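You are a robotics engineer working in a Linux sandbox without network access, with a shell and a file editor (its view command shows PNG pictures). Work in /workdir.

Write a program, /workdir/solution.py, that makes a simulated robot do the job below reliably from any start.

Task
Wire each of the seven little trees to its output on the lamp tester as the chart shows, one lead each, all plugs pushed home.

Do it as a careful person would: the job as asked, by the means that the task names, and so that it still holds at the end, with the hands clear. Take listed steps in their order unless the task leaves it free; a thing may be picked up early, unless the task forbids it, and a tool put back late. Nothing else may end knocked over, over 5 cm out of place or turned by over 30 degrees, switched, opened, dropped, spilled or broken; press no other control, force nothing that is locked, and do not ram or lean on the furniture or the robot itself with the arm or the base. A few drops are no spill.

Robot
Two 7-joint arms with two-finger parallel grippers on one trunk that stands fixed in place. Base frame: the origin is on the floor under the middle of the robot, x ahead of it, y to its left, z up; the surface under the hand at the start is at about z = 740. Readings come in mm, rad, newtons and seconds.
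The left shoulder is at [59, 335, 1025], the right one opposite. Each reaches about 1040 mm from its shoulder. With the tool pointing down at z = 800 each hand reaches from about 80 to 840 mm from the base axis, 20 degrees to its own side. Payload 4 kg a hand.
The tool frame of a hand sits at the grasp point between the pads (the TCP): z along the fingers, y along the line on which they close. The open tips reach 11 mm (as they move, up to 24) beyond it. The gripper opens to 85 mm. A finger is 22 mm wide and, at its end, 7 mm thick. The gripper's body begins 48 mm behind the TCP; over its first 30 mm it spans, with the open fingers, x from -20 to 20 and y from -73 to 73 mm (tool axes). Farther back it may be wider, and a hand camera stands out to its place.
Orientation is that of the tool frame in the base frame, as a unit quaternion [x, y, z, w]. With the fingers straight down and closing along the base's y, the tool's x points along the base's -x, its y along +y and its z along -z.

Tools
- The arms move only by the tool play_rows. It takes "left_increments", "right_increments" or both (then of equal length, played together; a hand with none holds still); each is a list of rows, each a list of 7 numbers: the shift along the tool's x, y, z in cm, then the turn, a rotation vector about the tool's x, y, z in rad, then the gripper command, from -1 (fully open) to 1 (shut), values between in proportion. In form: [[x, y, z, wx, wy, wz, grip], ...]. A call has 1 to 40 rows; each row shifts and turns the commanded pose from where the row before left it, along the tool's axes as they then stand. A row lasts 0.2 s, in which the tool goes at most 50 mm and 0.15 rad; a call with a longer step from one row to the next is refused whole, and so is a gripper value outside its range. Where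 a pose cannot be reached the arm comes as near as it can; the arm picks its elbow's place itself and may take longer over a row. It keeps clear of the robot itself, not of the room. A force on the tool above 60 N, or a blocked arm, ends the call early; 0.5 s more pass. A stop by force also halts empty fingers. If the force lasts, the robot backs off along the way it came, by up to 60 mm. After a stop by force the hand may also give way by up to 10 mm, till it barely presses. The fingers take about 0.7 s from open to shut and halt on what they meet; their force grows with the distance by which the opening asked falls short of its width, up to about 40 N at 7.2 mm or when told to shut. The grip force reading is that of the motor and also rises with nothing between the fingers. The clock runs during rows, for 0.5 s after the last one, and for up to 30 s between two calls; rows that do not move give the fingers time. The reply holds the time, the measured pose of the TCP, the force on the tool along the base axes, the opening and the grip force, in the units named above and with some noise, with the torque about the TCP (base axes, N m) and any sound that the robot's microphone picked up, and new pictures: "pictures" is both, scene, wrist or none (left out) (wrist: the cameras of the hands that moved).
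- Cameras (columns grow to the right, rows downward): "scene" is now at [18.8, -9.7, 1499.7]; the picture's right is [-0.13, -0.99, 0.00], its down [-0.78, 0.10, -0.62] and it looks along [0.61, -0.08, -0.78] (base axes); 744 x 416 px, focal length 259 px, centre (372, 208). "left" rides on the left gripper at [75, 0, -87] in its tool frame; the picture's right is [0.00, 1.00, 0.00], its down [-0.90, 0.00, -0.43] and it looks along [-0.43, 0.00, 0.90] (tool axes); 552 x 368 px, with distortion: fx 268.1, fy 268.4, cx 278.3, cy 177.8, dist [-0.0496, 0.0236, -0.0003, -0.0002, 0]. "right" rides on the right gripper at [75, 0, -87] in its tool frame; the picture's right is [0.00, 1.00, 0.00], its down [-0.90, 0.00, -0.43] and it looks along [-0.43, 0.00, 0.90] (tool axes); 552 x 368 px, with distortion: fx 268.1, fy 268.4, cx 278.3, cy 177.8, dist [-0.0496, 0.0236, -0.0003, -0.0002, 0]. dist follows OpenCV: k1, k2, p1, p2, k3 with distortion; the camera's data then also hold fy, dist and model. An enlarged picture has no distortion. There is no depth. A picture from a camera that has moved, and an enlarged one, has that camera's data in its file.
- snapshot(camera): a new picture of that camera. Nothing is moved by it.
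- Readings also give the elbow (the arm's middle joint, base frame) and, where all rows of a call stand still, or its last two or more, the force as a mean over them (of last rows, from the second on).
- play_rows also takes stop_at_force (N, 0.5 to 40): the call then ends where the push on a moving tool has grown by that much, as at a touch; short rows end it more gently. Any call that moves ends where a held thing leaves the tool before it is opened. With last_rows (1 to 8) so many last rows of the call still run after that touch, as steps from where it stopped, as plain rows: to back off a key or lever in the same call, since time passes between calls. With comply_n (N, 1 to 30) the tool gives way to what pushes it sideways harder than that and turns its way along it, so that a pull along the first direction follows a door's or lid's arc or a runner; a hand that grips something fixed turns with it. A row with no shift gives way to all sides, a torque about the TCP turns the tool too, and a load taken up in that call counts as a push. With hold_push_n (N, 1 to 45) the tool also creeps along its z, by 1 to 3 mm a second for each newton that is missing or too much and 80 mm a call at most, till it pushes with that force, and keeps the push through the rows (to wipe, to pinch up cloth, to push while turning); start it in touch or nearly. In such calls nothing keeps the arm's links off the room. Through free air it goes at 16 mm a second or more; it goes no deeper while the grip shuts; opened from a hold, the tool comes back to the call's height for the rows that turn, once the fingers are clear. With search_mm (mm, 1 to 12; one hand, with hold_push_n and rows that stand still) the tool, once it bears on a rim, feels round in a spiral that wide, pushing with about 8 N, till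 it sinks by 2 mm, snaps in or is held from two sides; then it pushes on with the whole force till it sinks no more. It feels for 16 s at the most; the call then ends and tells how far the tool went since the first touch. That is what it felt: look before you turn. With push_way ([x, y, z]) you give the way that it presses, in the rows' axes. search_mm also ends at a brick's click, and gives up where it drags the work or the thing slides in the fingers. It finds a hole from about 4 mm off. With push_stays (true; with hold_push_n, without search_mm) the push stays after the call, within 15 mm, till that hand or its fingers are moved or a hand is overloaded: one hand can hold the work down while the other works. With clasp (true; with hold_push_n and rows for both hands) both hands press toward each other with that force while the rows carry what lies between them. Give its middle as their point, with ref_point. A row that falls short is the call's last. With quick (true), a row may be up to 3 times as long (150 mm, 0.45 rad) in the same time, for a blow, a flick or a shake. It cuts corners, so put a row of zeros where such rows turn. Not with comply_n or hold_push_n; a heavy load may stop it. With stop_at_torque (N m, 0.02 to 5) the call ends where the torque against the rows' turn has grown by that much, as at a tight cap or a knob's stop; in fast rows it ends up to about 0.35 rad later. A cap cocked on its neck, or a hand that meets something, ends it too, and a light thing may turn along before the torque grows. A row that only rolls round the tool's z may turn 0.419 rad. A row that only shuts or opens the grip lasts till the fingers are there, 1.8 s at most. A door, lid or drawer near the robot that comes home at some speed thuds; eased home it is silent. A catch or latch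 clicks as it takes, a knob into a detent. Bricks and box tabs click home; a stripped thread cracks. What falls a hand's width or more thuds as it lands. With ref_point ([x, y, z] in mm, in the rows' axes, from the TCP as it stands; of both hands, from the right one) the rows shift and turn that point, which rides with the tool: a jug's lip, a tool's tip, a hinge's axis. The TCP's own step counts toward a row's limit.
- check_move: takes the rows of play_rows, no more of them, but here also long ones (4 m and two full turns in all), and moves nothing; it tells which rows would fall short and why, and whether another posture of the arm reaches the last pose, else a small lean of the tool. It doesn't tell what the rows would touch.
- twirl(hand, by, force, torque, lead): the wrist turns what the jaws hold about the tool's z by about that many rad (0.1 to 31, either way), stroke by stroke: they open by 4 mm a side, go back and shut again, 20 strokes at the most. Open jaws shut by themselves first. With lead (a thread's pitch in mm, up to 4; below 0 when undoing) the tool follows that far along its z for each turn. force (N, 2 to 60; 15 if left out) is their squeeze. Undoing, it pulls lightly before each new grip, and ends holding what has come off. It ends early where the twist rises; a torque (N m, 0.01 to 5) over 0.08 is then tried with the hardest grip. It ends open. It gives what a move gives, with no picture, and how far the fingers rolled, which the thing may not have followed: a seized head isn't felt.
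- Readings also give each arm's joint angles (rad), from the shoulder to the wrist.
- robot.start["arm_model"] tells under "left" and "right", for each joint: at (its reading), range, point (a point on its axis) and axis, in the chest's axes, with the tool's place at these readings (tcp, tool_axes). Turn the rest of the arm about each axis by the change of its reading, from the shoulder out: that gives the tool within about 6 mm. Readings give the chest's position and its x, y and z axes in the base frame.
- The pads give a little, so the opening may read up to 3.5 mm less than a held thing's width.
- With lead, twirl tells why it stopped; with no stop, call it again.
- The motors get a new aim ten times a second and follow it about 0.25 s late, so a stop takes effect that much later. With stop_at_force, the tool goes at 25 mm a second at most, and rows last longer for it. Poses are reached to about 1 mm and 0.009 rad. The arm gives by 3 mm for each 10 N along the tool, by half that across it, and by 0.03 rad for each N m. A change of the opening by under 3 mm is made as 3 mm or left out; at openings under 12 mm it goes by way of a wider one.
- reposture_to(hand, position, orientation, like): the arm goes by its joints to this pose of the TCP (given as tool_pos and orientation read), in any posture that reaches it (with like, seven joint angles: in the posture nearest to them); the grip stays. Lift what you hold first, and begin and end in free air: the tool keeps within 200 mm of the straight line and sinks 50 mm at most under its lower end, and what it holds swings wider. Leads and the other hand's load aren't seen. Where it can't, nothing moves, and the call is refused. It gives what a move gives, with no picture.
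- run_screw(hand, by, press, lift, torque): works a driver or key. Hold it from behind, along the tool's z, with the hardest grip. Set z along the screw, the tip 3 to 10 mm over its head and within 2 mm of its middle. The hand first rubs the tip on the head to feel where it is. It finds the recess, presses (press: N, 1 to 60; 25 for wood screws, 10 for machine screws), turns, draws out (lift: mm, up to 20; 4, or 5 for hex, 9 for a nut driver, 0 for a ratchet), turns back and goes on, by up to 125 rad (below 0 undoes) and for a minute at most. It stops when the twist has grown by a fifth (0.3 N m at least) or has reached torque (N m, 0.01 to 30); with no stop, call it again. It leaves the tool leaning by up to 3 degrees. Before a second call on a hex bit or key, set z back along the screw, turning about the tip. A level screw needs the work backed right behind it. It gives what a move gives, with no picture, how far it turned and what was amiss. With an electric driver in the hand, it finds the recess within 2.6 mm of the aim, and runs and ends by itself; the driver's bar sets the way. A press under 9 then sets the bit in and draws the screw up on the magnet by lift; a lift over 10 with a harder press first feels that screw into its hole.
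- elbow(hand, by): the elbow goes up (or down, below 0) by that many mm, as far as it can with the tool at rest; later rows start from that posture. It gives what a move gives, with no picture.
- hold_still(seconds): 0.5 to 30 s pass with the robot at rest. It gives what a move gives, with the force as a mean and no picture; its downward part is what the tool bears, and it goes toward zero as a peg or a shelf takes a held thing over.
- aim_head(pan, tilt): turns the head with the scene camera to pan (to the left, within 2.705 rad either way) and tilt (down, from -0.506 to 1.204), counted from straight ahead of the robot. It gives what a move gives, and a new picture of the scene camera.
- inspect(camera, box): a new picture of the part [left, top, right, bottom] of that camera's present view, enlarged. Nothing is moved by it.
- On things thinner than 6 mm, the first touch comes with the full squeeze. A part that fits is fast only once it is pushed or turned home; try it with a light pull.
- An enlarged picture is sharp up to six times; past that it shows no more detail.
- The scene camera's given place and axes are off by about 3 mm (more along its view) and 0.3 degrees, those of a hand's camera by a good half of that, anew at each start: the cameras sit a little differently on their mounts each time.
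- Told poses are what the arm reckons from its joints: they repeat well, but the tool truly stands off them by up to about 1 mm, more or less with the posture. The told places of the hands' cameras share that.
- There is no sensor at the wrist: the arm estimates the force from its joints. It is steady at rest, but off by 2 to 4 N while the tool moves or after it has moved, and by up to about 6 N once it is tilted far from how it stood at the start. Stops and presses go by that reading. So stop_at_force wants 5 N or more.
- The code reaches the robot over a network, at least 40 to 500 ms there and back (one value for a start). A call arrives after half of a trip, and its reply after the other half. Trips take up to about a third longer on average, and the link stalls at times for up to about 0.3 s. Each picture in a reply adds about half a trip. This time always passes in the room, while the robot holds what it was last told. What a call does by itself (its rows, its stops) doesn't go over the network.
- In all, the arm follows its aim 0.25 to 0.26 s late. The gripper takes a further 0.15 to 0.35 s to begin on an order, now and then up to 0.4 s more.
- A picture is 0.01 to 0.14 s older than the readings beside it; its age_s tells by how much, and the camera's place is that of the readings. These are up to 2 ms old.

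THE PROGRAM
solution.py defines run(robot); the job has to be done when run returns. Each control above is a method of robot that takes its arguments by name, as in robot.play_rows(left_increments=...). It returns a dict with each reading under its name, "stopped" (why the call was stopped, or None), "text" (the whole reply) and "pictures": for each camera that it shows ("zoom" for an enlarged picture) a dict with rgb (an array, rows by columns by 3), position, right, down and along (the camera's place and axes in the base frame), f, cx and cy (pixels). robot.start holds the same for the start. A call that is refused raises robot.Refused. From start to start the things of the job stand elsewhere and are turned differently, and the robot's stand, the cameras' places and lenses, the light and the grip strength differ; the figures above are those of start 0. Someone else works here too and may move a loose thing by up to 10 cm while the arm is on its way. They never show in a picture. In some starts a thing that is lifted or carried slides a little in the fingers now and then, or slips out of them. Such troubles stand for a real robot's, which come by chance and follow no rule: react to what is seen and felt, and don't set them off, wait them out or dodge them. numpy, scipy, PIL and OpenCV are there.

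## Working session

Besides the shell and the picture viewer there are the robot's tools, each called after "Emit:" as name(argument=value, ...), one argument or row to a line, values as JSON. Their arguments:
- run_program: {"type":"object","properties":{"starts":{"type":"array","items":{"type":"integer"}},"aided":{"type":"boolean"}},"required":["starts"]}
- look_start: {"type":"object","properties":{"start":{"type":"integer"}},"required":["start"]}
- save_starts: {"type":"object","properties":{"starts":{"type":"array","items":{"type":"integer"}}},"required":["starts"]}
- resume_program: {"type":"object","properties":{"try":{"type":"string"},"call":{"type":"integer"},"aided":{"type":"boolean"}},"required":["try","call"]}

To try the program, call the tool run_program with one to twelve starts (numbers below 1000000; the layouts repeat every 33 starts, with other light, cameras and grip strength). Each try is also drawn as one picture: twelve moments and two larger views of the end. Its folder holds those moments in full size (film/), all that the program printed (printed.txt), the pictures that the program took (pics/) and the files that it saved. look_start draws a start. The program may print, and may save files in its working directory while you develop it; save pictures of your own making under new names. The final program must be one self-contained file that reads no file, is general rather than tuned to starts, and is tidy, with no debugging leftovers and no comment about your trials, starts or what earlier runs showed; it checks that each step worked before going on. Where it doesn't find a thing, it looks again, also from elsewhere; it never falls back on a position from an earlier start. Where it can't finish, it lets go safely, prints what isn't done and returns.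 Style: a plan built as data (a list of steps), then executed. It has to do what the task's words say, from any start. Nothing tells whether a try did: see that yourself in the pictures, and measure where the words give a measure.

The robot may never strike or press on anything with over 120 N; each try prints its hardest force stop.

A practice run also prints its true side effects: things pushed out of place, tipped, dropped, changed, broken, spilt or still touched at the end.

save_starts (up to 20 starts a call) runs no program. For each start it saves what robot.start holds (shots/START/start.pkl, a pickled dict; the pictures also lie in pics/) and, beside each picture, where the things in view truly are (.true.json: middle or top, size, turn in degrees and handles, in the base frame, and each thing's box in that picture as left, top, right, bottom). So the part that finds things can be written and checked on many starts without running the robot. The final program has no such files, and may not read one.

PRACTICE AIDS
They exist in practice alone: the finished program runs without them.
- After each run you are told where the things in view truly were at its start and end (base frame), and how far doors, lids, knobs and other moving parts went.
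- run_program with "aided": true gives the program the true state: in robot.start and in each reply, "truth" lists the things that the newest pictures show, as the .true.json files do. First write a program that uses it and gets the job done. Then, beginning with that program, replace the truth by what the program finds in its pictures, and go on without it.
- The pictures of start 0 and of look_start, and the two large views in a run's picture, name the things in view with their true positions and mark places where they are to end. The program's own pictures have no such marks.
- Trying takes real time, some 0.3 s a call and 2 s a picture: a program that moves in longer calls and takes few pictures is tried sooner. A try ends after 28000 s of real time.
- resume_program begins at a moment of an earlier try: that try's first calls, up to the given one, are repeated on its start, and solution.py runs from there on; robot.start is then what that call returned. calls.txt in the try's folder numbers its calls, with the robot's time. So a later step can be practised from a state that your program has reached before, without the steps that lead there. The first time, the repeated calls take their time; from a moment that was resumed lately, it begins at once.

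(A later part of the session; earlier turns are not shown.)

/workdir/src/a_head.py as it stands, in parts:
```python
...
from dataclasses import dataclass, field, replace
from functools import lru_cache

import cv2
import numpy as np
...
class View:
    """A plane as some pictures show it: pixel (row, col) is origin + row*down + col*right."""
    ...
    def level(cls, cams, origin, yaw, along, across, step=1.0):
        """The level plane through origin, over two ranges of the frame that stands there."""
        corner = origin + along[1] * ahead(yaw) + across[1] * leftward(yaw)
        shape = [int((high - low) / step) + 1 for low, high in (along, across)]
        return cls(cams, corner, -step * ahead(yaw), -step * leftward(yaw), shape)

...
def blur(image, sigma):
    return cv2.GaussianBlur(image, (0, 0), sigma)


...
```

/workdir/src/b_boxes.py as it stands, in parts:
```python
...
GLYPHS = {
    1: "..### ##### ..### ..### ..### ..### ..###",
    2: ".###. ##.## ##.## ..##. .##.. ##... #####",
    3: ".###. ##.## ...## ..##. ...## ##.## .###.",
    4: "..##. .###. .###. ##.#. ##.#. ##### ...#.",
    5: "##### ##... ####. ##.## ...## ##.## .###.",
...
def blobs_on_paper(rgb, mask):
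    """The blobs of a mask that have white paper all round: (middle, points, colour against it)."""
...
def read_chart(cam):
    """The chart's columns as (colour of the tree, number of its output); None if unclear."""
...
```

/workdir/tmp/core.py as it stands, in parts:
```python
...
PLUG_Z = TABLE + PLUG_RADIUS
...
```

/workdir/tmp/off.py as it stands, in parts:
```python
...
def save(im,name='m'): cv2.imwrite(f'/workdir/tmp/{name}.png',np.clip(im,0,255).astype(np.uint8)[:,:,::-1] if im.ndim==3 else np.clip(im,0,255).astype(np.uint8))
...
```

```bash
cd /workdir && cat src/b_boxes.py && cat tmp/off.py tmp/t2.py tmp/lib.py && cat solution.py
```

```text
# ---------------------------------------------------------------- boxes and their sockets

@dataclass(eq=False)
class Box:
    """The tester or a trough. Its place is the middle of its row of sockets."""
    name: str
    count: int
    pitch: float
    width: float
    top: float
    has_trees: bool
    depth: float = 100.0
    place: np.ndarray = None
    yaw: float = 0.0
    looks: np.ndarray = None
    filled: set = field(default_factory=set)

    def offsets(self):
        return self.pitch * ((self.count - 1) / 2 - np.arange(self.count))

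    def socket(self, index):
        return self.place + self.offsets()[index] * leftward(self.yaw)

    def corners(self):
        return np.array([at_height(self.place + a * ahead(self.yaw) + b * leftward(self.yaw), z)
                         for a, b, z in grid([0, self.depth], [-self.width / 2, self.width / 2],
                                             [TABLE, self.top])])

    def holds(self, points, margin):
        """Which points lie in the box or among its trees, or within margin of them."""
        inward, across = np.moveaxis(local(points, self.place, self.yaw), -1, 0)
        top = np.where(self.has_trees & (inward > 35 - margin), TREE_TOP, self.top)
        return ((inward > -margin) & (inward < self.depth + margin)
                & (abs(across) < self.width / 2 + margin) & (points[..., 2] < top + margin))


@dataclass(frozen=True)
class Socket:
    box: Box
    index: int

    @property
    def place(self):
        return self.box.socket(self.index)

    @property
    def filled(self):
        return self.index in self.box.filled

    def __str__(self):
        return f"socket {self.index + 1} of the {self.box.name}"


def new_boxes():
    return [Box("tester", 7, 38.0, 276.0, TABLE + 70, False),
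            Box("long trough", 4, 62.0, 258.0, TABLE + 55, True),
            Box("short trough", 3, 62.0, 196.0, TABLE + 55, True)]


def ring_map(view):
    """How much each point of an upright view looks like the middle of a socket's ring."""
    step = np.linalg.norm(view.right)
    image = blur(np.log(view.rgb + 12), 0.5 / step)
    gx, gy = (cv2.Sobel(image, cv2.CV_32F, *d) / (8 * step) for d in ((1, 0), (0, 1)))
    total = np.zeros(image.shape[:2], np.float32)
    turns = np.linspace(0, np.pi, 8, endpoint=False)
    for turn in turns:
        c, s = float(np.cos(turn)), float(np.sin(turn))
        radial = np.linalg.norm(c * gx + s * gy, axis=2)
        tangent = np.linalg.norm(c * gy - s * gx, axis=2)
        edge = blur((radial - tangent) / (radial + tangent + 0.06), 0.6 / step)
        for radius, weight in ((RING_RADIUS, 0.7), (2.3, 0.3)):
            for side in (-radius / step, radius / step):
                shift = np.float32([[1, 0, -side * c], [0, 1, -side * s]])
                total += weight * cv2.warpAffine(edge, shift, total.shape[::-1])
    return total / (2 * len(turns))


def ring_scores(view, rings, points):
    """The ring map at points of the sockets' height, seen through the upright view."""
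    normal = np.cross(view.down, view.right)
    rays = points - view.eye
    through = view.eye + rays * ((view.origin - view.eye) @ normal / (rays @ normal))[..., None]
    return view.sample(rings, through)


def top_view(cams, box, place, yaw, margin):
    """The front strip of a box's top, as it would look at this place."""
    half = box.width / 2 + 6 + margin
    return View.level(cams, at_height(place, box.top), yaw, (-8 - margin, 42 + margin), (-half, half))


def find_boxes(cams, middle):
    """The three boxes near middle, known by their rows of empty rings; None if one is missing."""
    view = View.upright(cams, at_height(middle, SOCKET_Z), 0.0, 170, LEADS_HALF_WIDTH, 0.7)
    rings = ring_map(view)
    spots = slide_to_height(view.place(*peaks(rings, 15, 0.22)), view.eye, SOCKET_Z)
    boxes = new_boxes()
    for box in boxes:
        if not len(spots):
            return None
        yaws = span(-0.55, 0.55, 0.005)
        lefts = np.array([leftward(yaw) for yaw in yaws])
        middles = spots[:, None, None] - box.offsets()[:, None, None] * lefts
        sockets = middles[..., None, :] + box.offsets()[:, None] * lefts[:, None]
        scores = ring_scores(view, rings, sockets)
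        fit = scores.mean(-1) + 0.3 * scores.min(-1)
        best = np.unravel_index(fit.argmax(), fit.shape)
        if fit[best] < 0.3:
            return None
        near = sockets[best][:, None] + grid(span(-2.5, 2.5, 0.25), span(-2.5, 2.5, 0.25), [0])
        found = near[np.arange(box.count), ring_scores(view, rings, near).argmax(1)]
        left = box.offsets() @ found
        box.place, box.yaw = found.mean(0), np.arctan2(-left[0], left[1])
        box.looks = top_view(cams, box, box.place, box.yaw, 0).rgb
        spots = spots[abs(local(spots, box.place, box.yaw)[:, 1]) > box.width / 2]
    return boxes


def follow_box(cams, box):
    """Find a box again by the look of its top. Returns False if it is not to be seen."""
    def best_match(place, yaws, margin):
        matches = []
        for yaw in yaws:
            view = top_view(cams, box, place, yaw, margin)
            _, score, _, (col, row) = cv2.minMaxLoc(
                cv2.matchTemplate(view.rgb, box.looks, cv2.TM_CCOEFF_NORMED))
            matches.append((score, place + (row - margin) * view.down + (col - margin) * view.right, yaw))
        return max(matches, key=lambda match: match[0])

    score, place, yaw = best_match(box.place, box.yaw + span(-0.01, 0.01, 0.005), 4)
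    if score < 0.93:
        score, place, yaw = best_match(box.place, box.yaw + span(-0.48, 0.48, 0.04), 125)
        score, place, yaw = best_match(place, yaw + span(-0.03, 0.03, 0.005), 6)
    if score < 0.6:
        return False
    box.place, box.yaw = place, yaw
    return True


def ring_colour(cams, socket):
    """The colour of a tree's ring, against the white of its trough."""
    view = View.upright(cams, socket.place, socket.box.yaw, 14, 14, 0.5)
    radius = np.hypot(*(np.indices(view.seen.shape) - 28)) / 2
    return (np.median(view.rgb[(radius > 3.5) & (radius < 6.5)], 0)
            / np.median(view.rgb[(radius > 11) & (radius < 14)], 0))


# ---------------------------------------------------------------- the chart

GLYPHS = {
    1: "..### ##### ..### ..### ..### ..### ..###",
    2: ".###. ##.## ##.## ..##. .##.. ##... #####",
    3: ".###. ##.## ...## ..##. ...## ##.## .###.",
    4: "..##. .###. .###. ##.#. ##.#. ##### ...#.",
    5: "##### ##... ####. ##.## ...## ##.## .###.",
    6: ".###. ##.## ##... ##### ##.## ##.## .###.",
    7: "##### ...## ...## ..##. .##.. .##.. .##..",
}


def blobs_on_paper(rgb, mask):
    """The blobs of a mask that have white paper all round: (middle, points, colour against it)."""
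    count, labels, stats, middles = cv2.connectedComponentsWithStats(mask.astype(np.uint8))
    bright = np.percentile(rgb.min(2), 95)
    found = []
    for k in range(1, count):
        if stats[k, cv2.CC_STAT_AREA] < 100:
            continue
        blob = (labels == k).astype(np.uint8)
        rim = cv2.dilate(blob, np.ones((11, 11))) > cv2.dilate(blob, np.ones((5, 5)))
        paper = np.percentile(rgb[rim], 40, axis=0)
        if paper.min() > 0.65 * bright and paper.min() > 0.75 * paper.max():
            found.append((middles[k], np.argwhere(blob)[:, ::-1], np.median(rgb[blob > 0], 0) / paper))
    return found


def read_chart(cam):
    """The chart's columns as (colour of the tree, number of its output); None if unclear."""
    rgb = blur(np.asarray(cam["rgb"], np.float32) + 1, 0.6)
    value = rgb.max(2)
    dark = value < 0.55 * cv2.morphologyEx(value, cv2.MORPH_CLOSE, np.ones((25, 25)))
    inked = [blob for blob in blobs_on_paper(rgb, dark) if np.ptp(blob[2]) < 0.12]
    digits = sorted(inked, key=lambda blob: -len(blob[1]))[:len(GLYPHS)]
    if len(digits) < len(GLYPHS):
        return None
    digits.sort(key=lambda blob: blob[0][0])
    middles = np.array([blob[0] for blob in digits])
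    row = (middles[-1] - middles[0]) / (len(digits) - 1)
    pitch = np.linalg.norm(row)
    if np.linalg.norm(np.diff(middles, axis=0) - row, axis=1).max() > 0.4 * pitch:
        return None

    tinted = cv2.morphologyEx((rgb.min(2) < 0.72 * value).astype(np.uint8), cv2.MORPH_OPEN,
                              np.ones((int(pitch / 4),) * 2))
    discs = {int(np.argmin(abs((middles - middle) @ row))): (middle, colour)
             for middle, points, colour in blobs_on_paper(rgb, tinted)
             if 0.2 < len(points) / pitch ** 2 < 0.7}
    if len(discs) < len(digits) - 1:
        return None
    rises = np.polyfit(list(discs), [middles[k] - discs[k][0] for k in discs], 1)

    glyphs = np.array([[c == "#" for c in text if c != " "] for text in GLYPHS.values()], float)
    likeness = []
    for k, (_, points, _) in enumerate(digits):
        upright = np.linalg.solve(np.array([row, rises[0] * k + rises[1]]).T, points.T)
        shape = np.histogram2d(upright[1], upright[0], bins=(7, 5))[0].ravel()
        likeness.append([np.corrcoef(shape, glyph)[0, 1] for glyph in glyphs])
    columns, numbers = linear_sum_assignment(-np.array(likeness))
    if np.array(likeness)[columns, numbers].min() < 0.45:
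        return None
    return [(discs[k][1] if k in discs else np.ones(3), list(GLYPHS)[n]) for k, n in zip(columns, numbers)]


import sys,pickle,glob,json,time,os
def load_src():
    src=''.join(open(f).read() for f in sorted(glob.glob('/workdir/src/[a-y]_*.py')))
    open('/workdir/tmp/core.py','w').write(src)
load_src()
sys.path.insert(0,'/workdir/tmp')
from core import *
import core
def pic(path):
    c=json.load(open(path[:-4]+'.json')); c['rgb']=cv2.imread(path)[:,:,::-1].copy(); return c
def save(im,name='m'): cv2.imwrite(f'/workdir/tmp/{name}.png',np.clip(im,0,255).astype(np.uint8)[:,:,::-1] if im.ndim==3 else np.clip(im,0,255).astype(np.uint8))
np.set_printoptions(precision=2,suppress=True,linewidth=170)
from off import *
ims=[]
for i,x in ((0,696),(1,664),(2,612),(7,652),(13,604),(18,660)):
    s=pickle.load(open(f'/workdir/runs/008_start{i}/survey.pkl','rb')); cams=[s['z0'],s['z1']]
    t=time.time(); B=find_boxes(cams,np.array([x,-20,0.])); print(i,time.time()-t)
    view = View.upright(cams, np.array([x,-20,SOCKET_Z]), 0.0, 50, 520, 0.7); r=ring_map(view)
    ims+=[view.rgb,np.repeat(r[...,None]*400,3,2)]
    for b in B:
        near = np.array([b.socket(k) for k in range(b.count)])[:, None] + grid(span(-2.5, 2.5, 0.25), span(-2.5, 2.5, 0.25), [0])
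        sc=ring_scores(view,r,near); f=near[np.arange(b.count),sc.argmax(1)]
        print(' ',b.name,b.place,round(np.degrees(b.yaw),1),'pitch %.2f'%(np.linalg.norm(f[0]-f[-1])/(b.count-1)),sc.max(1))
    t=time.time(); print([follow_box(cams,b) for b in B],time.time()-t)
    ch=read_chart(s['chart']); print([n for _,n in ch] if ch else None)
    if i==0 or i==13:
        print(np.array([c for c,_ in ch]).T); print(np.array([ring_colour(cams,Socket(b,k)) for b in B[1:] for k in range(b.count)]).T)
save(np.vstack(ims[:6]))
import numpy as np, pickle
from scipy.spatial.transform import Rotation as Rot
def pose(r,h):
    return np.array(r[h+'_tool_pos'],float), Rot.from_quat(r[h+'_orientation']).as_matrix()
def down(yaw=0.,pitch=0.):
    return Rot.from_euler('z',yaw).as_matrix()@Rot.from_euler('y',-pitch).as_matrix()@np.diag([-1.,1,-1])
def G(w): return 1-2*w/85
class Bot:
    def __init__(s,robot):
        s.robot=robot; s.r=robot.start; s.n=0
        s.cmd={h:pose(s.r,h) for h in('left','right')}; s.g={h:(-1 if s.r[h+'_grip_width']>20 else 1) for h in s.cmd}
    def go(s,step=45,still=1,**kw):
        T={h:kw.pop(h) for h in('left','right') if h in kw}
        n=1
        for h,(p1,R1,g) in T.items():
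            p,R=s.cmd[h]
            n=int(max(n,np.ceil(np.linalg.norm(np.array(p1)-p)/step),np.ceil(np.linalg.norm(Rot.from_matrix(R.T@R1).as_rotvec())/.14)))
        for h,(p1,R1,g) in T.items():
            p,R=s.cmd[h]; p1=np.array(p1,float); rv=Rot.from_matrix(R.T@R1).as_rotvec(); out=[]
            for i in range(n):
                out.append([*(R.T@(p1-p)/n/10),*(rv/n),g]); R=R@Rot.from_rotvec(rv/n).as_matrix()
            out+=[[0,0,0,0,0,0,g]]*still
            kw[h+'_increments']=[[float(v) for v in r] for r in out]; s.cmd[h]=(p1,R1)
        s.r=s.robot.play_rows(**kw)
        for h in T:
            print(s.r['t'],h,np.round(s.cmd[h][0],1),s.r[h+'_tool_pos'],'F',s.r[h+'_force'],'w',s.r[h+'_grip_width'],s.r[h+'_grip_force'],s.r['stopped'],s.r[h+'_joint angles'])
            if s.r['stopped']: s.cmd[h]=pose(s.r,h)
        for l in s.r['text'].split('\n'):
            if not any(l.startswith(k) for k in ('left_','right_','chest','head','t:','left joints','right joints','stops so')): print('   ',l)
        return s.r
    def save(s,r,name):
        pickle.dump(r,open(name+'.pkl','wb'))
import numpy as np, pickle
from scipy.spatial.transform import Rotation as Rot
def pose(r,h):
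    return np.array(r[h+'_tool_pos'],float), Rot.from_quat(r[h+'_orientation']).as_matrix()
def down(yaw=0.,pitch=0.):
    return Rot.from_euler('z',yaw).as_matrix()@Rot.from_euler('y',-pitch).as_matrix()@np.diag([-1.,1,-1])
def G(w): return 1-2*w/85
class Bot:
    def __init__(s,robot):
        s.robot=robot; s.r=robot.start; s.n=0
        s.cmd={h:pose(s.r,h) for h in('left','right')}; s.g={h:(-1 if s.r[h+'_grip_width']>20 else 1) for h in s.cmd}
    def go(s,step=45,still=1,**kw):
        T={h:kw.pop(h) for h in('left','right') if h in kw}
        n=1
        for h,(p1,R1,g) in T.items():
            p,R=s.cmd[h]
            n=int(max(n,np.ceil(np.linalg.norm(np.array(p1)-p)/step),np.ceil(np.linalg.norm(Rot.from_matrix(R.T@R1).as_rotvec())/.14)))
        for h,(p1,R1,g) in T.items():
            p,R=s.cmd[h]; p1=np.array(p1,float); rv=Rot.from_matrix(R.T@R1).as_rotvec(); out=[]
            for i in range(n):
                out.append([*(R.T@(p1-p)/n/10),*(rv/n),g]); R=R@Rot.from_rotvec(rv/n).as_matrix()
            out+=[[0,0,0,0,0,0,g]]*still
            kw[h+'_increments']=[[float(v) for v in r] for r in out]; s.cmd[h]=(p1,R1)
        s.r=s.robot.play_rows(**kw)
        for h in T:
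            print(s.r['t'],h,np.round(s.cmd[h][0],1),s.r[h+'_tool_pos'],'F',s.r[h+'_force'],'w',s.r[h+'_grip_width'],s.r[h+'_grip_force'],s.r['stopped'],s.r[h+'_joint angles'])
            if s.r['stopped']: s.cmd[h]=pose(s.r,h)
        for l in s.r['text'].split('\n'):
            if not any(l.startswith(k) for k in ('left_','right_','chest','head','t:','left joints','right joints','stops so')): print('   ',l)
        return s.r
    def save(s,r,name):
        pickle.dump(r,open(name+'.pkl','wb'))
import numpy as np, cv2, pickle
def axes(c): 
    return np.array([c['right'],c['down'],c['along']],float)
def project(c,P):
    q=(np.asarray(P,float)-np.array(c['position']))@axes(c).T
    x=q[...,0]/q[...,2]; y=q[...,1]/q[...,2]
    if c.get('dist') is not None:
        k1,k2,p1,p2,k3=c['dist']; r2=x*x+y*y; g=1+k1*r2+k2*r2*r2+k3*r2**3
        x,y=x*g+2*p1*x*y+p2*(r2+2*x*x), y*g+p1*(r2+2*y*y)+2*p2*x*y
    return np.stack([c['cx']+c['f']*x,c['cy']+c.get('fy',c['f'])*y],-1)
def ray(c,uv):
    uv=np.asarray(uv,float).reshape(-1,1,2)
    K=np.array([[c['f'],0,c['cx']],[0,c.get('fy',c['f']),c['cy']],[0,0,1]])
    xy=cv2.undistortPoints(uv,K,np.array(c.get('dist',[0,0,0,0,0]),float)).reshape(-1,2)
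    d=np.c_[xy,np.ones(len(xy))]@axes(c)
    return d/np.linalg.norm(d,axis=1)[:,None]
def onz(c,uv,z):
    d=ray(c,uv); p=np.array(c['position'])
    return p+d*((z-p[2])/d[:,2])[:,None]
def tri(obs):
    A=np.zeros((3,3));b=np.zeros(3)
    for c,uv in obs:
        d=ray(c,uv)[0]; M=np.eye(3)-np.outer(d,d); A+=M; b+=M@np.array(c['position'])
    P=np.linalg.solve(A,b)
    return P,[np.round(project(c,P)-uv,1) for c,uv in obs]
def ortho(c,z,x0,x1,y0,y1,s=1.):
    X,Y=np.meshgrid(np.arange(x1,x0,-s),np.arange(y1,y0,-s),indexing='ij')
    uv=project(c,np.stack([X,Y,np.full_like(X,z)],-1)).astype(np.float32)
    return cv2.remap(np.ascontiguousarray(c['rgb']),uv[...,0],uv[...,1],cv2.INTER_CUBIC)
def zoom(robot,c,P):
    uv=project(c,P); h,w=c['rgb'].shape[:2]
    box=[max(0,uv[:,0].min()),max(0,uv[:,1].min()),min(w,uv[:,0].max()),min(h,uv[:,1].max())]
    return robot.inspect(camera='scene',box=[int(round(v)) for v in box])['pictures']['zoom']
def run(robot):
    b=Bot(robot)
    b.go(left=([380,480,1000],down(),G(22)),right=([380,-480,1000],down(),G(22)),still=0)
    r=robot.aim_head(pan=0,tilt=0.85); c=r['pictures']['scene']; out={'scene':c}
    print({k:v for k,v in r.items() if k not in('pictures','text')}.keys())
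    o=ortho(c,795,400,900,-600,600,4.).astype(float)
    m=(o[...,1]>2*o[...,2])&(o[...,1]>1.15*o[...,0])&(o[...,1]>50)
    ii,jj=np.nonzero(m); x=900-4*np.percentile(ii,95); y=600-4*(np.percentile(jj,2)+np.percentile(jj,98))/2
    print(x,y)
    for k,(y0,y1) in enumerate(((y-20,y+540),(y-540,y+20))):
        out['z%d'%k]=zoom(robot,c,np.array([[X,Y,Z] for X,Z in((x-290,740),(x+100,810)) for Y in(y0,y1)]))
    out['chart']=zoom(robot,c,np.array([[X,Y,Z] for X,Z in((x+130,760),(x+330,1130)) for Y in(y-300,y+300)]))
    b.save(out,'survey')
```

```bash
cd /workdir/tmp && cat > t3.py <<'E'
from off import *
ims=[]
for i in (0,1,2,7,13,18):
    s=pickle.load(open(f'/workdir/runs/008_start{i}/survey.pkl','rb')); c=s['chart']['rgb']; print(c.shape)
    ims.append(cv2.resize(c,(620,int(620*c.shape[0]/c.shape[1]))))
h=max(i.shape[0] for i in ims); ims=[np.pad(i,((0,h-i.shape[0]),(0,0),(0,0))) for i in ims]
save(np.vstack([np.hstack(ims[:3]),np.hstack(ims[3:])]))
E
python t3.py
```

```text
(416, 744, 3)
(416, 744, 3)
(416, 744, 3)
(416, 744, 3)
(416, 744, 3)
(416, 744, 3)
```

View /workdir/tmp/m.png

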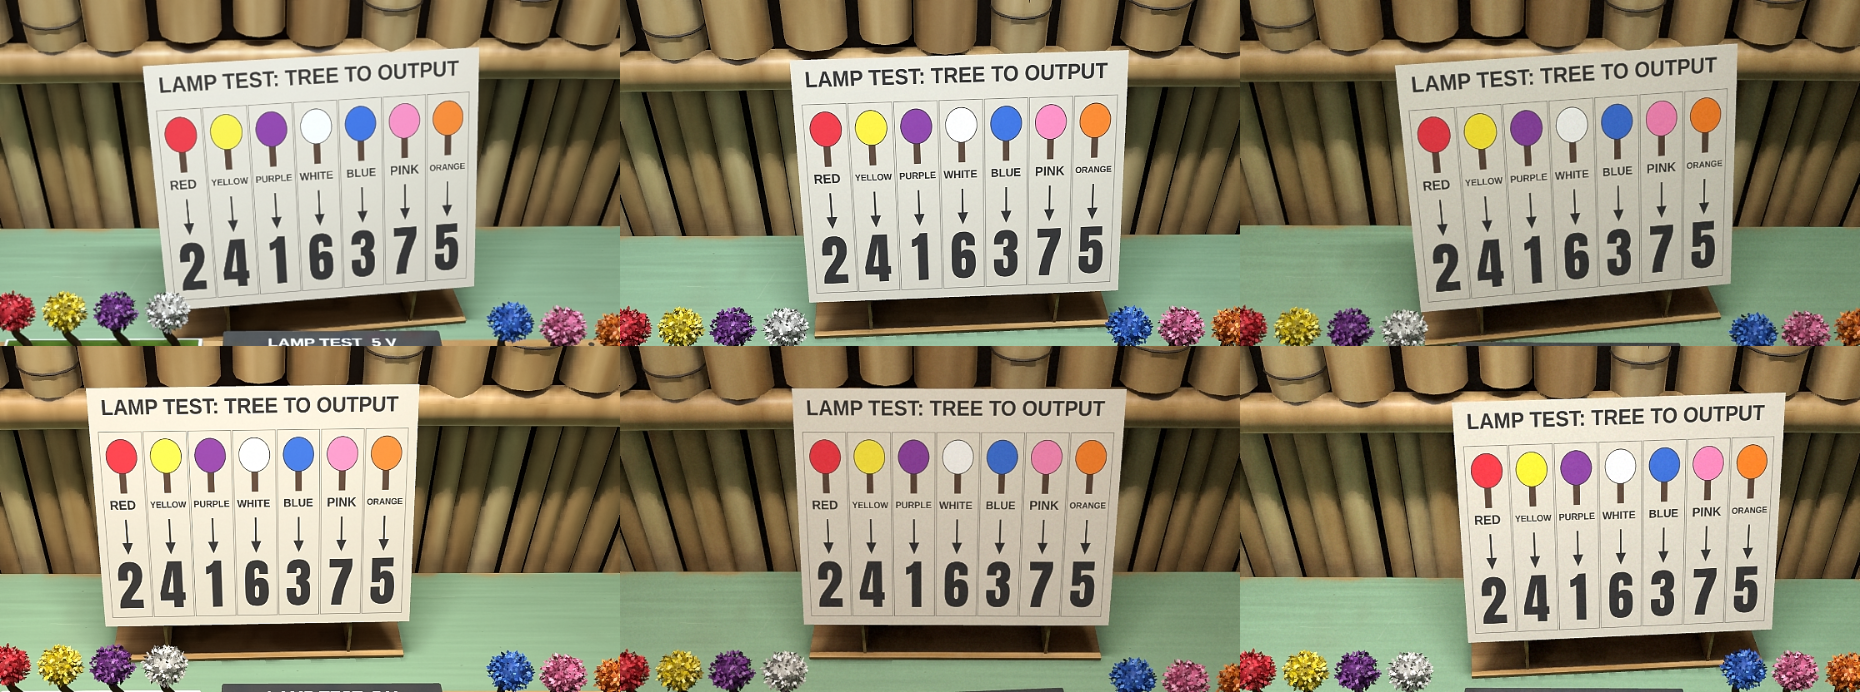

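```bash
cd /workdir/tmp && cat > t3.py <<'E'
from off import *
for i in (0,1,2,7,13,18):
    s=pickle.load(open(f'/workdir/runs/008_start{i}/survey.pkl','rb')); cam=s['chart']
    rgb = blur(np.asarray(cam["rgb"], np.float32) + 1, 0.6)
    value = rgb.max(2)
    dark = value < 0.55 * cv2.morphologyEx(value, cv2.MORPH_CLOSE, np.ones((25, 25)))
    B=blobs_on_paper(rgb,dark)
    print(i,np.percentile(rgb.min(2), 95),[(m.round().tolist(),len(p),round(float(np.ptp(c)),2)) for m,p,c in B if len(p)>250])
    print(read_chart(cam) is None)
E
python t3.py
```

```text
0 223.10725 [([535.0, 296.0], 1093, 0.03), ([486.0, 296.0], 792, 0.03), ([437.0, 304.0], 1024, 0.02), ([385.0, 309.0], 1144, 0.03), ([336.0, 310.0], 680, 0.03), ([284.0, 316.0], 1110, 0.03), ([231.0, 320.0], 1080, 0.03)]
True
1 222.28279 [([564.0, 299.0], 1163, 0.03), ([514.0, 298.0], 841, 0.03), ([464.0, 304.0], 1069, 0.03), ([411.0, 307.0], 1205, 0.03), ([362.0, 306.0], 702, 0.03), ([310.0, 310.0], 1137, 0.03), ([258.0, 312.0], 1098, 0.03), ([205.0, 405.0], 416, 0.05)]
True
2 184.44707 [([555.0, 293.0], 1135, 0.02), ([505.0, 294.0], 820, 0.02), ([456.0, 303.0], 1056, 0.02), ([403.0, 308.0], 1200, 0.02), ([354.0, 310.0], 704, 0.02), ([301.0, 316.0], 1155, 0.02), ([248.0, 321.0], 1132, 0.02), ([129.0, 401.0], 756, 0.3), ([198.0, 407.0], 414, 0.03)]
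True
7 225.36633 [([458.0, 281.0], 1117, 0.02), ([359.0, 284.0], 1032, 0.02), ([408.0, 279.0], 801, 0.02), ([208.0, 286.0], 1100, 0.02), ([259.0, 284.0], 675, 0.02), ([307.0, 285.0], 1151, 0.02), ([157.0, 287.0], 1044, 0.02), ([136.0, 389.0], 1148, 0.29), ([202.0, 400.0], 439, 0.06), ([397.0, 410.0], 2538, 0.09)]
True
13 181.51234 [([252.0, 286.0], 1043, 0.02), ([303.0, 286.0], 1073, 0.02), ([354.0, 285.0], 660, 0.02), ([403.0, 287.0], 1147, 0.02), ([455.0, 286.0], 1030, 0.02), ([555.0, 286.0], 1131, 0.02), ([505.0, 282.0], 799, 0.02), ([136.0, 393.0], 1121, 0.32), ([198.0, 404.0], 452, 0.08), ([493.0, 414.0], 302, 0.08)]
True
18 215.5241 [([607.0, 292.0], 1124, 0.02), ([557.0, 290.0], 804, 0.02), ([508.0, 297.0], 1036, 0.02), ([456.0, 299.0], 1174, 0.02), ([356.0, 303.0], 1108, 0.02), ([408.0, 299.0], 678, 0.02), ([305.0, 305.0], 1077, 0.02), ([141.0, 394.0], 1098, 0.29), ([208.0, 405.0], 404, 0.07), ([394.0, 413.0], 1125, 0.09)]
True
```

```bash
cd /workdir/tmp && cat > t3.py <<'E'
from off import *
for i in (0,1):
    s=pickle.load(open(f'/workdir/runs/008_start{i}/survey.pkl','rb')); cam=s['chart']
    rgb = blur(np.asarray(cam["rgb"], np.float32) + 1, 0.6)
    value = rgb.max(2)
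    pitch=51
    tinted = cv2.morphologyEx((rgb.min(2) < 0.72 * value).astype(np.uint8), cv2.MORPH_OPEN,np.ones((int(pitch / 4),) * 2))
    print([(m.round().tolist(),len(p)/pitch**2,c) for m,p,c in blobs_on_paper(rgb,tinted)])
    dark = value < 0.55 * cv2.morphologyEx(value, cv2.MORPH_CLOSE, np.ones((25, 25)))
    B=sorted([b for b in blobs_on_paper(rgb,dark) if len(b[1])>600],key=lambda b:b[0][0])
    if i==0:
      for m,p,c in B:
        u=np.linalg.solve(np.array([[50.6,-4],[10,150]]).T,p.T)
        h=np.histogram2d(u[1],u[0],bins=(7,5))[0]; print(' '.join(''.join(' .o#'[int(3.99*v/h.max())] for v in r) +'|' for r in h))
save(np.vstack([rgb,np.repeat(tinted[...,None]*255,3,2)]))
E
python t3.py
```

```text
[([366.0, 117.0], 45.98000768935025, array([0.53, 0.46, 0.36], dtype=float32)), ([538.0, 143.0], 0.4590542099192618, array([1.1 , 0.64, 0.3 ], dtype=float32)), ([486.0, 146.0], 0.43675509419454056, array([1.1 , 0.66, 0.94], dtype=float32)), ([433.0, 149.0], 0.45636293733179545, array([0.31, 0.54, 1.07], dtype=float32)), ([326.0, 156.0], 0.44790465205690116, array([0.64, 0.33, 0.81], dtype=float32)), ([272.0, 159.0], 0.4917339484813533, array([1.08, 1.06, 0.4 ], dtype=float32)), ([217.0, 163.0], 0.4928873510188389, array([1.04, 0.3 , 0.37], dtype=float32)), ([77.0, 375.0], 0.6862745098039216, array([1.1 , 0.83, 0.33], dtype=float32)), ([18.0, 376.0], 0.6001537870049981, array([0.97, 0.23, 0.31], dtype=float32)), ([614.0, 387.0], 0.6743560169165705, array([0.35, 0.48, 1.03], dtype=float32)), ([565.0, 412.0], 0.15916955017301038, array([1.27, 0.83, 0.66], dtype=float32))]
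.### | ##.##| oo ##|   o#.|  o#. | .#o..| o####|
 o##o|  ###.|  #o#o| o#.#o| #o.#o| #####|    #o|
 .###| #o###|   ###|   ###|  .###|   ###|   ###|
 o##.| o# o#| ## . | ####o| ## ##| ## ##| .##o.|
 o##.| o#.##|   .##|   o#o| o. ##| ##.#o| .### |
#####| . o#o|   ## |  o#. |  ##  | o#.  | ##   |
 ####| .#. .| o###.| .o ##| o. ##| ##.#o| o### |
[([345.0, 119.0], 47.343329488658206, array([0.53, 0.45, 0.31], dtype=float32)), ([571.0, 145.0], 0.47750865051903113, array([1.12, 0.64, 0.27], dtype=float32)), ([464.0, 149.0], 0.4725105728565936, array([0.3 , 0.54, 1.07], dtype=float32)), ([517.0, 147.0], 0.4609765474817378, array([1.12, 0.66, 0.94], dtype=float32)), ([356.0, 152.0], 0.46328335255670894, array([0.64, 0.33, 0.81], dtype=float32)), ([302.0, 154.0], 0.4917339484813533, array([1.09, 1.06, 0.35], dtype=float32)), ([247.0, 156.0], 0.48519800076893504, array([1.05, 0.29, 0.37], dtype=float32)), ([408.0, 379.0], 5.654748173779316, array([0.31, 0.18, 0.12], dtype=float32)), ([74.0, 394.0], 0.7374086889657824, array([1.08, 0.81, 0.31], dtype=float32)), ([16.0, 394.0], 0.507112648981161, array([0.93, 0.22, 0.3 ], dtype=float32))]
```

```bash
cd /workdir && python - <<'E'
p='src/b_boxes.py'; s=open(p).read()
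a=s.index('def read_chart')
s=s[:a]+'''def even_row(blobs, count):
    """The heaviest row of so many evenly spaced blobs, from left to right; None if there is none."""
    middles = np.array([blob[0] for blob in blobs]).reshape(-1, 2)
    rows = []
    for first, last in combinations(middles[np.argsort(middles[:, 0])], 2):
        misses = np.linalg.norm(np.linspace(first, last, count)[:, None] - middles, axis=2)
        if misses.min(1).max() < 0.25 * (last[0] - first[0]) / (count - 1):
            rows.append([blobs[k] for k in misses.argmin(1)])
    return max(rows, key=lambda row: min(len(blob[1]) for blob in row), default=None)


def read_chart(cam):
    """The chart's columns as (colour of the tree, number of its output); None if unclear."""
    rgb = blur(np.asarray(cam["rgb"], np.float32) + 1, 0.6)
    value = rgb.max(2)
    dark = value < 0.55 * cv2.morphologyEx(value, cv2.MORPH_CLOSE, np.ones((25, 25)))
    digits = even_row([blob for blob in blobs_on_paper(rgb, dark) if np.ptp(blob[2]) < 0.12], len(GLYPHS))
    if digits is None:
        return None
    middles = np.array([blob[0] for blob in digits])
    row = (middles[-1] - middles[0]) / (len(digits) - 1)
    pitch = np.linalg.norm(row)

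    tinted = cv2.morphologyEx((rgb.min(2) < 0.72 * value).astype(np.uint8), cv2.MORPH_OPEN,
                              np.ones((int(pitch / 4),) * 2))
    discs = {}
    for middle, points, colour in blobs_on_paper(rgb, tinted):
        k = int(np.argmin(abs((middles - middle) @ row)))
        if 0.2 < len(points) / pitch ** 2 < 0.7 and 1.5 < (middles[k] - middle)[1] / pitch < 4:
            discs[k] = middle, colour
    if len(discs) < len(digits) - 1:
        return None
    rises = np.polyfit(list(discs), [middles[k] - discs[k][0] for k in discs], 1)

    glyphs = np.array([[c == "#" for c in text if c != " "] for text in GLYPHS.values()], float)
    likeness = []
    for k, (_, points, _) in enumerate(digits):
        upright = np.linalg.solve(np.array([row, rises[0] * k + rises[1]]).T, points.T)
        shape = np.histogram2d(upright[1], upright[0], bins=(7, 5))[0].ravel()
        likeness.append([np.corrcoef(shape, glyph)[0, 1] for glyph in glyphs])
    columns, numbers = linear_sum_assignment(-np.array(likeness))
    if np.array(likeness)[columns, numbers].min() < 0.45:
        return None
    return [(discs[k][1] if k in discs else np.ones(3), list(GLYPHS)[n]) for k, n in zip(columns, numbers)]


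'''
open(p,'w').write(s)
p='src/a_head.py'; s=open(p).read()
s=s.replace("from functools import lru_cache\n","from functools import lru_cache\nfrom itertools import combinations\n")
open(p,'w').write(s)
E
cd tmp && sed -i 's/^    if np.array(likeness)\[columns, numbers\].min() < 0.45:/&/' ../src/b_boxes.py && python t2.py
```

```text
0 1.2038369178771973
  tester [699.82 -80.41 770.  ] 0.4 pitch 38.21 [0.63 0.63 0.63 0.63 0.63 0.63 0.64]
  long trough [697.68 216.47 770.  ] 0.4 pitch 62.08 [0.55 0.57 0.52 0.56]
  short trough [ 670.45 -340.31  770.  ] -7.4 pitch 62.28 [0.46 0.46 0.44]
[True, True, True] 0.11396265029907227
[2, 4, 1, 6, 3, 7, 5]
[[1.04 1.08 0.64 1.   0.31 1.1  1.1 ]
 [0.3  1.06 0.33 1.   0.54 0.66 0.64]
 [0.37 0.4  0.81 1.   1.07 0.94 0.3 ]]
[[0.96 1.11 0.59 1.08 0.38 1.09 1.08]
 [0.41 0.97 0.43 1.06 0.54 0.63 0.52]
 [0.42 0.38 0.68 1.06 0.89 0.8  0.19]]
1 0.8637750148773193
  tester [647.28 -33.19 770.  ] 0.1 pitch 37.83 [0.56 0.6  0.59 0.61 0.59 0.6  0.59]
  long trough [646.38 260.96 770.  ] 0.2 pitch 61.42 [0.51 0.54 0.48 0.51]
  short trough [ 647.96 -296.67  770.  ] 0.2 pitch 62.12 [0.46 0.5  0.48]
[True, True, True] 0.07305312156677246
[2, 4, 1, 6, 3, 7, 5]
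2 0.8000156879425049
  tester [602.57 -80.95 770.  ] -0.3 pitch 38.33 [0.58 0.58 0.58 0.57 0.58 0.58 0.58]
  long trough [596.55 212.24 770.  ] -1.1 pitch 62.50 [0.47 0.5  0.4  0.51]
  short trough [ 591.8  -355.64  770.  ] 3.9 pitch 62.76 [0.4  0.48 0.47]
[True, True, True] 0.09992408752441406
[2, 4, 1, 6, 3, 7, 5]
7 0.9877951145172119
  tester [649.38 -76.83 770.  ] 0.1 pitch 38.13 [0.59 0.6  0.61 0.59 0.41 0.59 0.6 ]
  long trough [648.45 220.12 770.  ] 0.1 pitch 62.17 [0.49 0.54 0.47 0.57]
  short trough [ 632.21 -338.49  770.  ] -4.2 pitch 62.27 [0.48 0.5  0.48]
[True, True, True] 0.10059833526611328
[2, 4, 1, 6, 3, 7, 5]
13 1.006974458694458
  tester [590.15 -32.38 770.  ] 3.3 pitch 37.87 [0.53 0.55 0.56 0.57 0.57 0.58 0.58]
  long trough [596.8  265.35 770.  ] -0.0 pitch 61.67 [0.45 0.47 0.43 0.49]
  short trough [ 582.03 -291.26  770.  ] -2.8 pitch 61.86 [0.41 0.5  0.42]
[True, True, True] 0.09871172904968262
[2, 4, 1, 6, 3, 7, 5]
[[1.05 1.11 0.63 1.   0.3  1.12 1.12]
 [0.28 1.06 0.32 1.   0.53 0.65 0.63]
 [0.36 0.34 0.8  1.   1.08 0.94 0.26]]
[[0.97 1.11 0.61 1.08 0.39 1.11 1.07]
 [0.45 0.99 0.45 1.06 0.53 0.66 0.61]
 [0.45 0.42 0.68 1.06 0.87 0.83 0.36]]
18 0.9894201755523682
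  tester [645.6  -27.12 770.  ] -0.2 pitch 37.92 [0.58 0.59 0.59 0.6  0.59 0.58 0.57]
  long trough [641.68 262.52 770.  ] -0.4 pitch 62.08 [0.49 0.53 0.45 0.54]
  short trough [ 643.01 -286.37  770.  ] -1.4 pitch 61.88 [0.44 0.51 0.49]
[True, True, True] 0.09929728507995605
[2, 4, 1, 6, 3, 7, 5]
```

View /workdir/tmp/m.png

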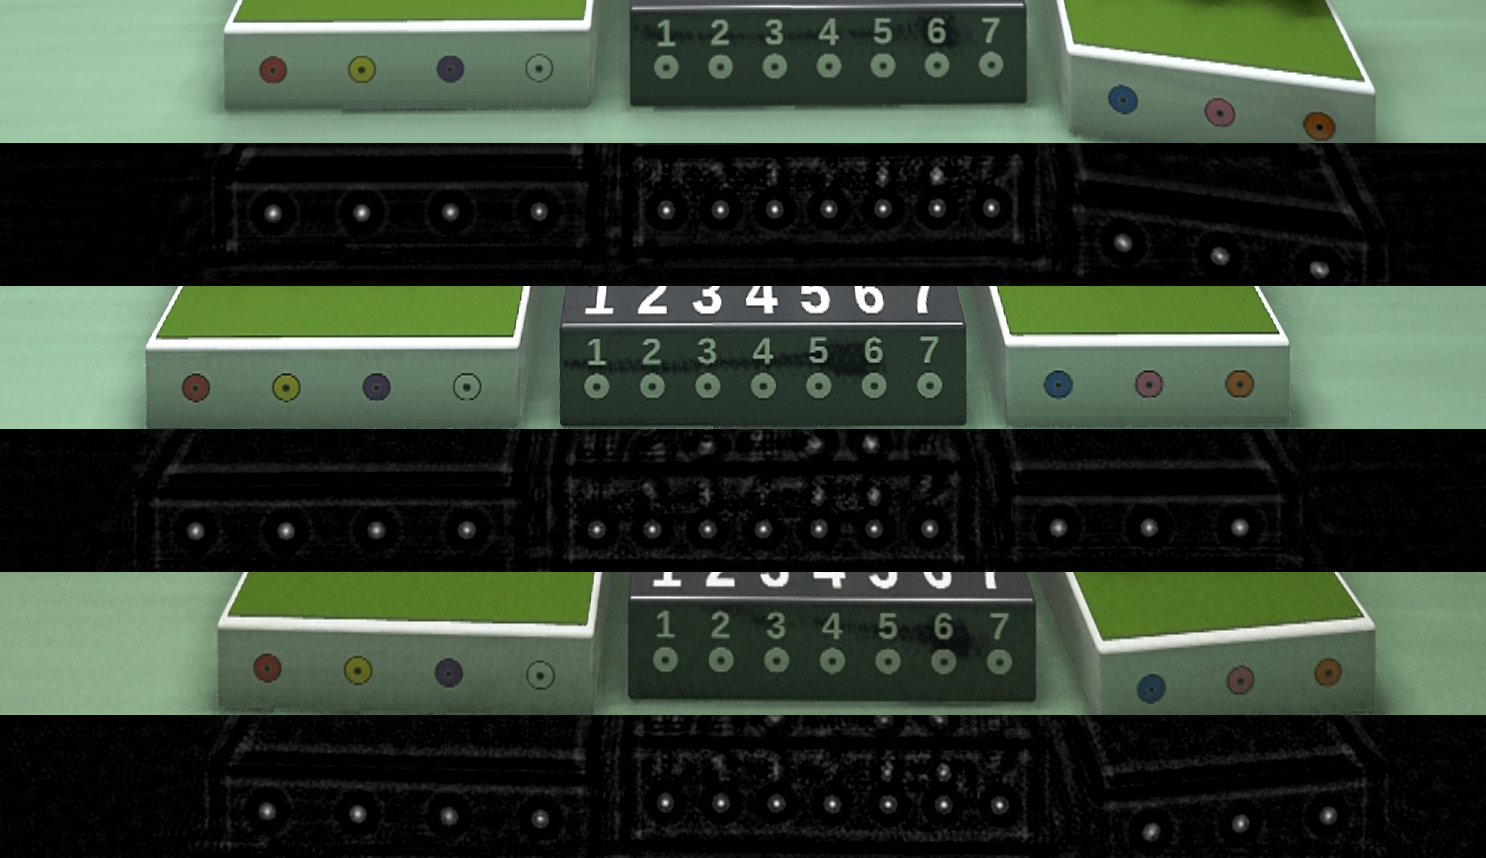

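```bash
cd /workdir/tmp && cat t1.py && cat > t4.py <<'E'
from off import *
ims=[]
for i,x in ((0,696),(13,604),(18,660)):
    s=pickle.load(open(f'/workdir/runs/008_start{i}/survey.pkl','rb')); cams=[s['z0'],s['z1']]
    v=View.level(cams,np.array([x,-20,PLUG_Z]),0.,(-300,130),(-600,600))
    ims.append(v.rgb)
save(np.vstack(ims))
E
python t4.py
```

```text
import sys; sys.path.insert(0,'tmp')
from cam import *
rows=[]
S=[pickle.load(open(f'runs/008_start{i}/survey.pkl','rb'))['z0'] for i in (7,2,1)]+[pickle.load(open('runs/003_start0/s4.pkl','rb'))['pictures']['left']]
for c in S:
    o=ortho(c,744,420,570,0,300,.5).astype(np.float32)+1
    G=o[...,1]; ch=G-(o[...,0]+o[...,2])/2
    k=cv2.getStructuringElement(cv2.MORPH_ELLIPSE,(61,61))
    bg=cv2.GaussianBlur(cv2.morphologyEx(cv2.GaussianBlur(G,(0,0),2),cv2.MORPH_CLOSE,k),(0,0),8)
    cb=np.median((ch/G)[G>50])
    g=lambda a: np.repeat(np.clip(a*255,0,255)[...,None],3,2)
    rows.append(np.hstack([o,g(ch/bg/cb),g(cv2.GaussianBlur(ch,(0,0),1)/cv2.GaussianBlur(G,(0,0),1)/cb*.7)]))
cv2.imwrite('tmp/m.png',np.vstack(rows)[:,:,::-1].clip(0,255).astype(np.uint8))
```

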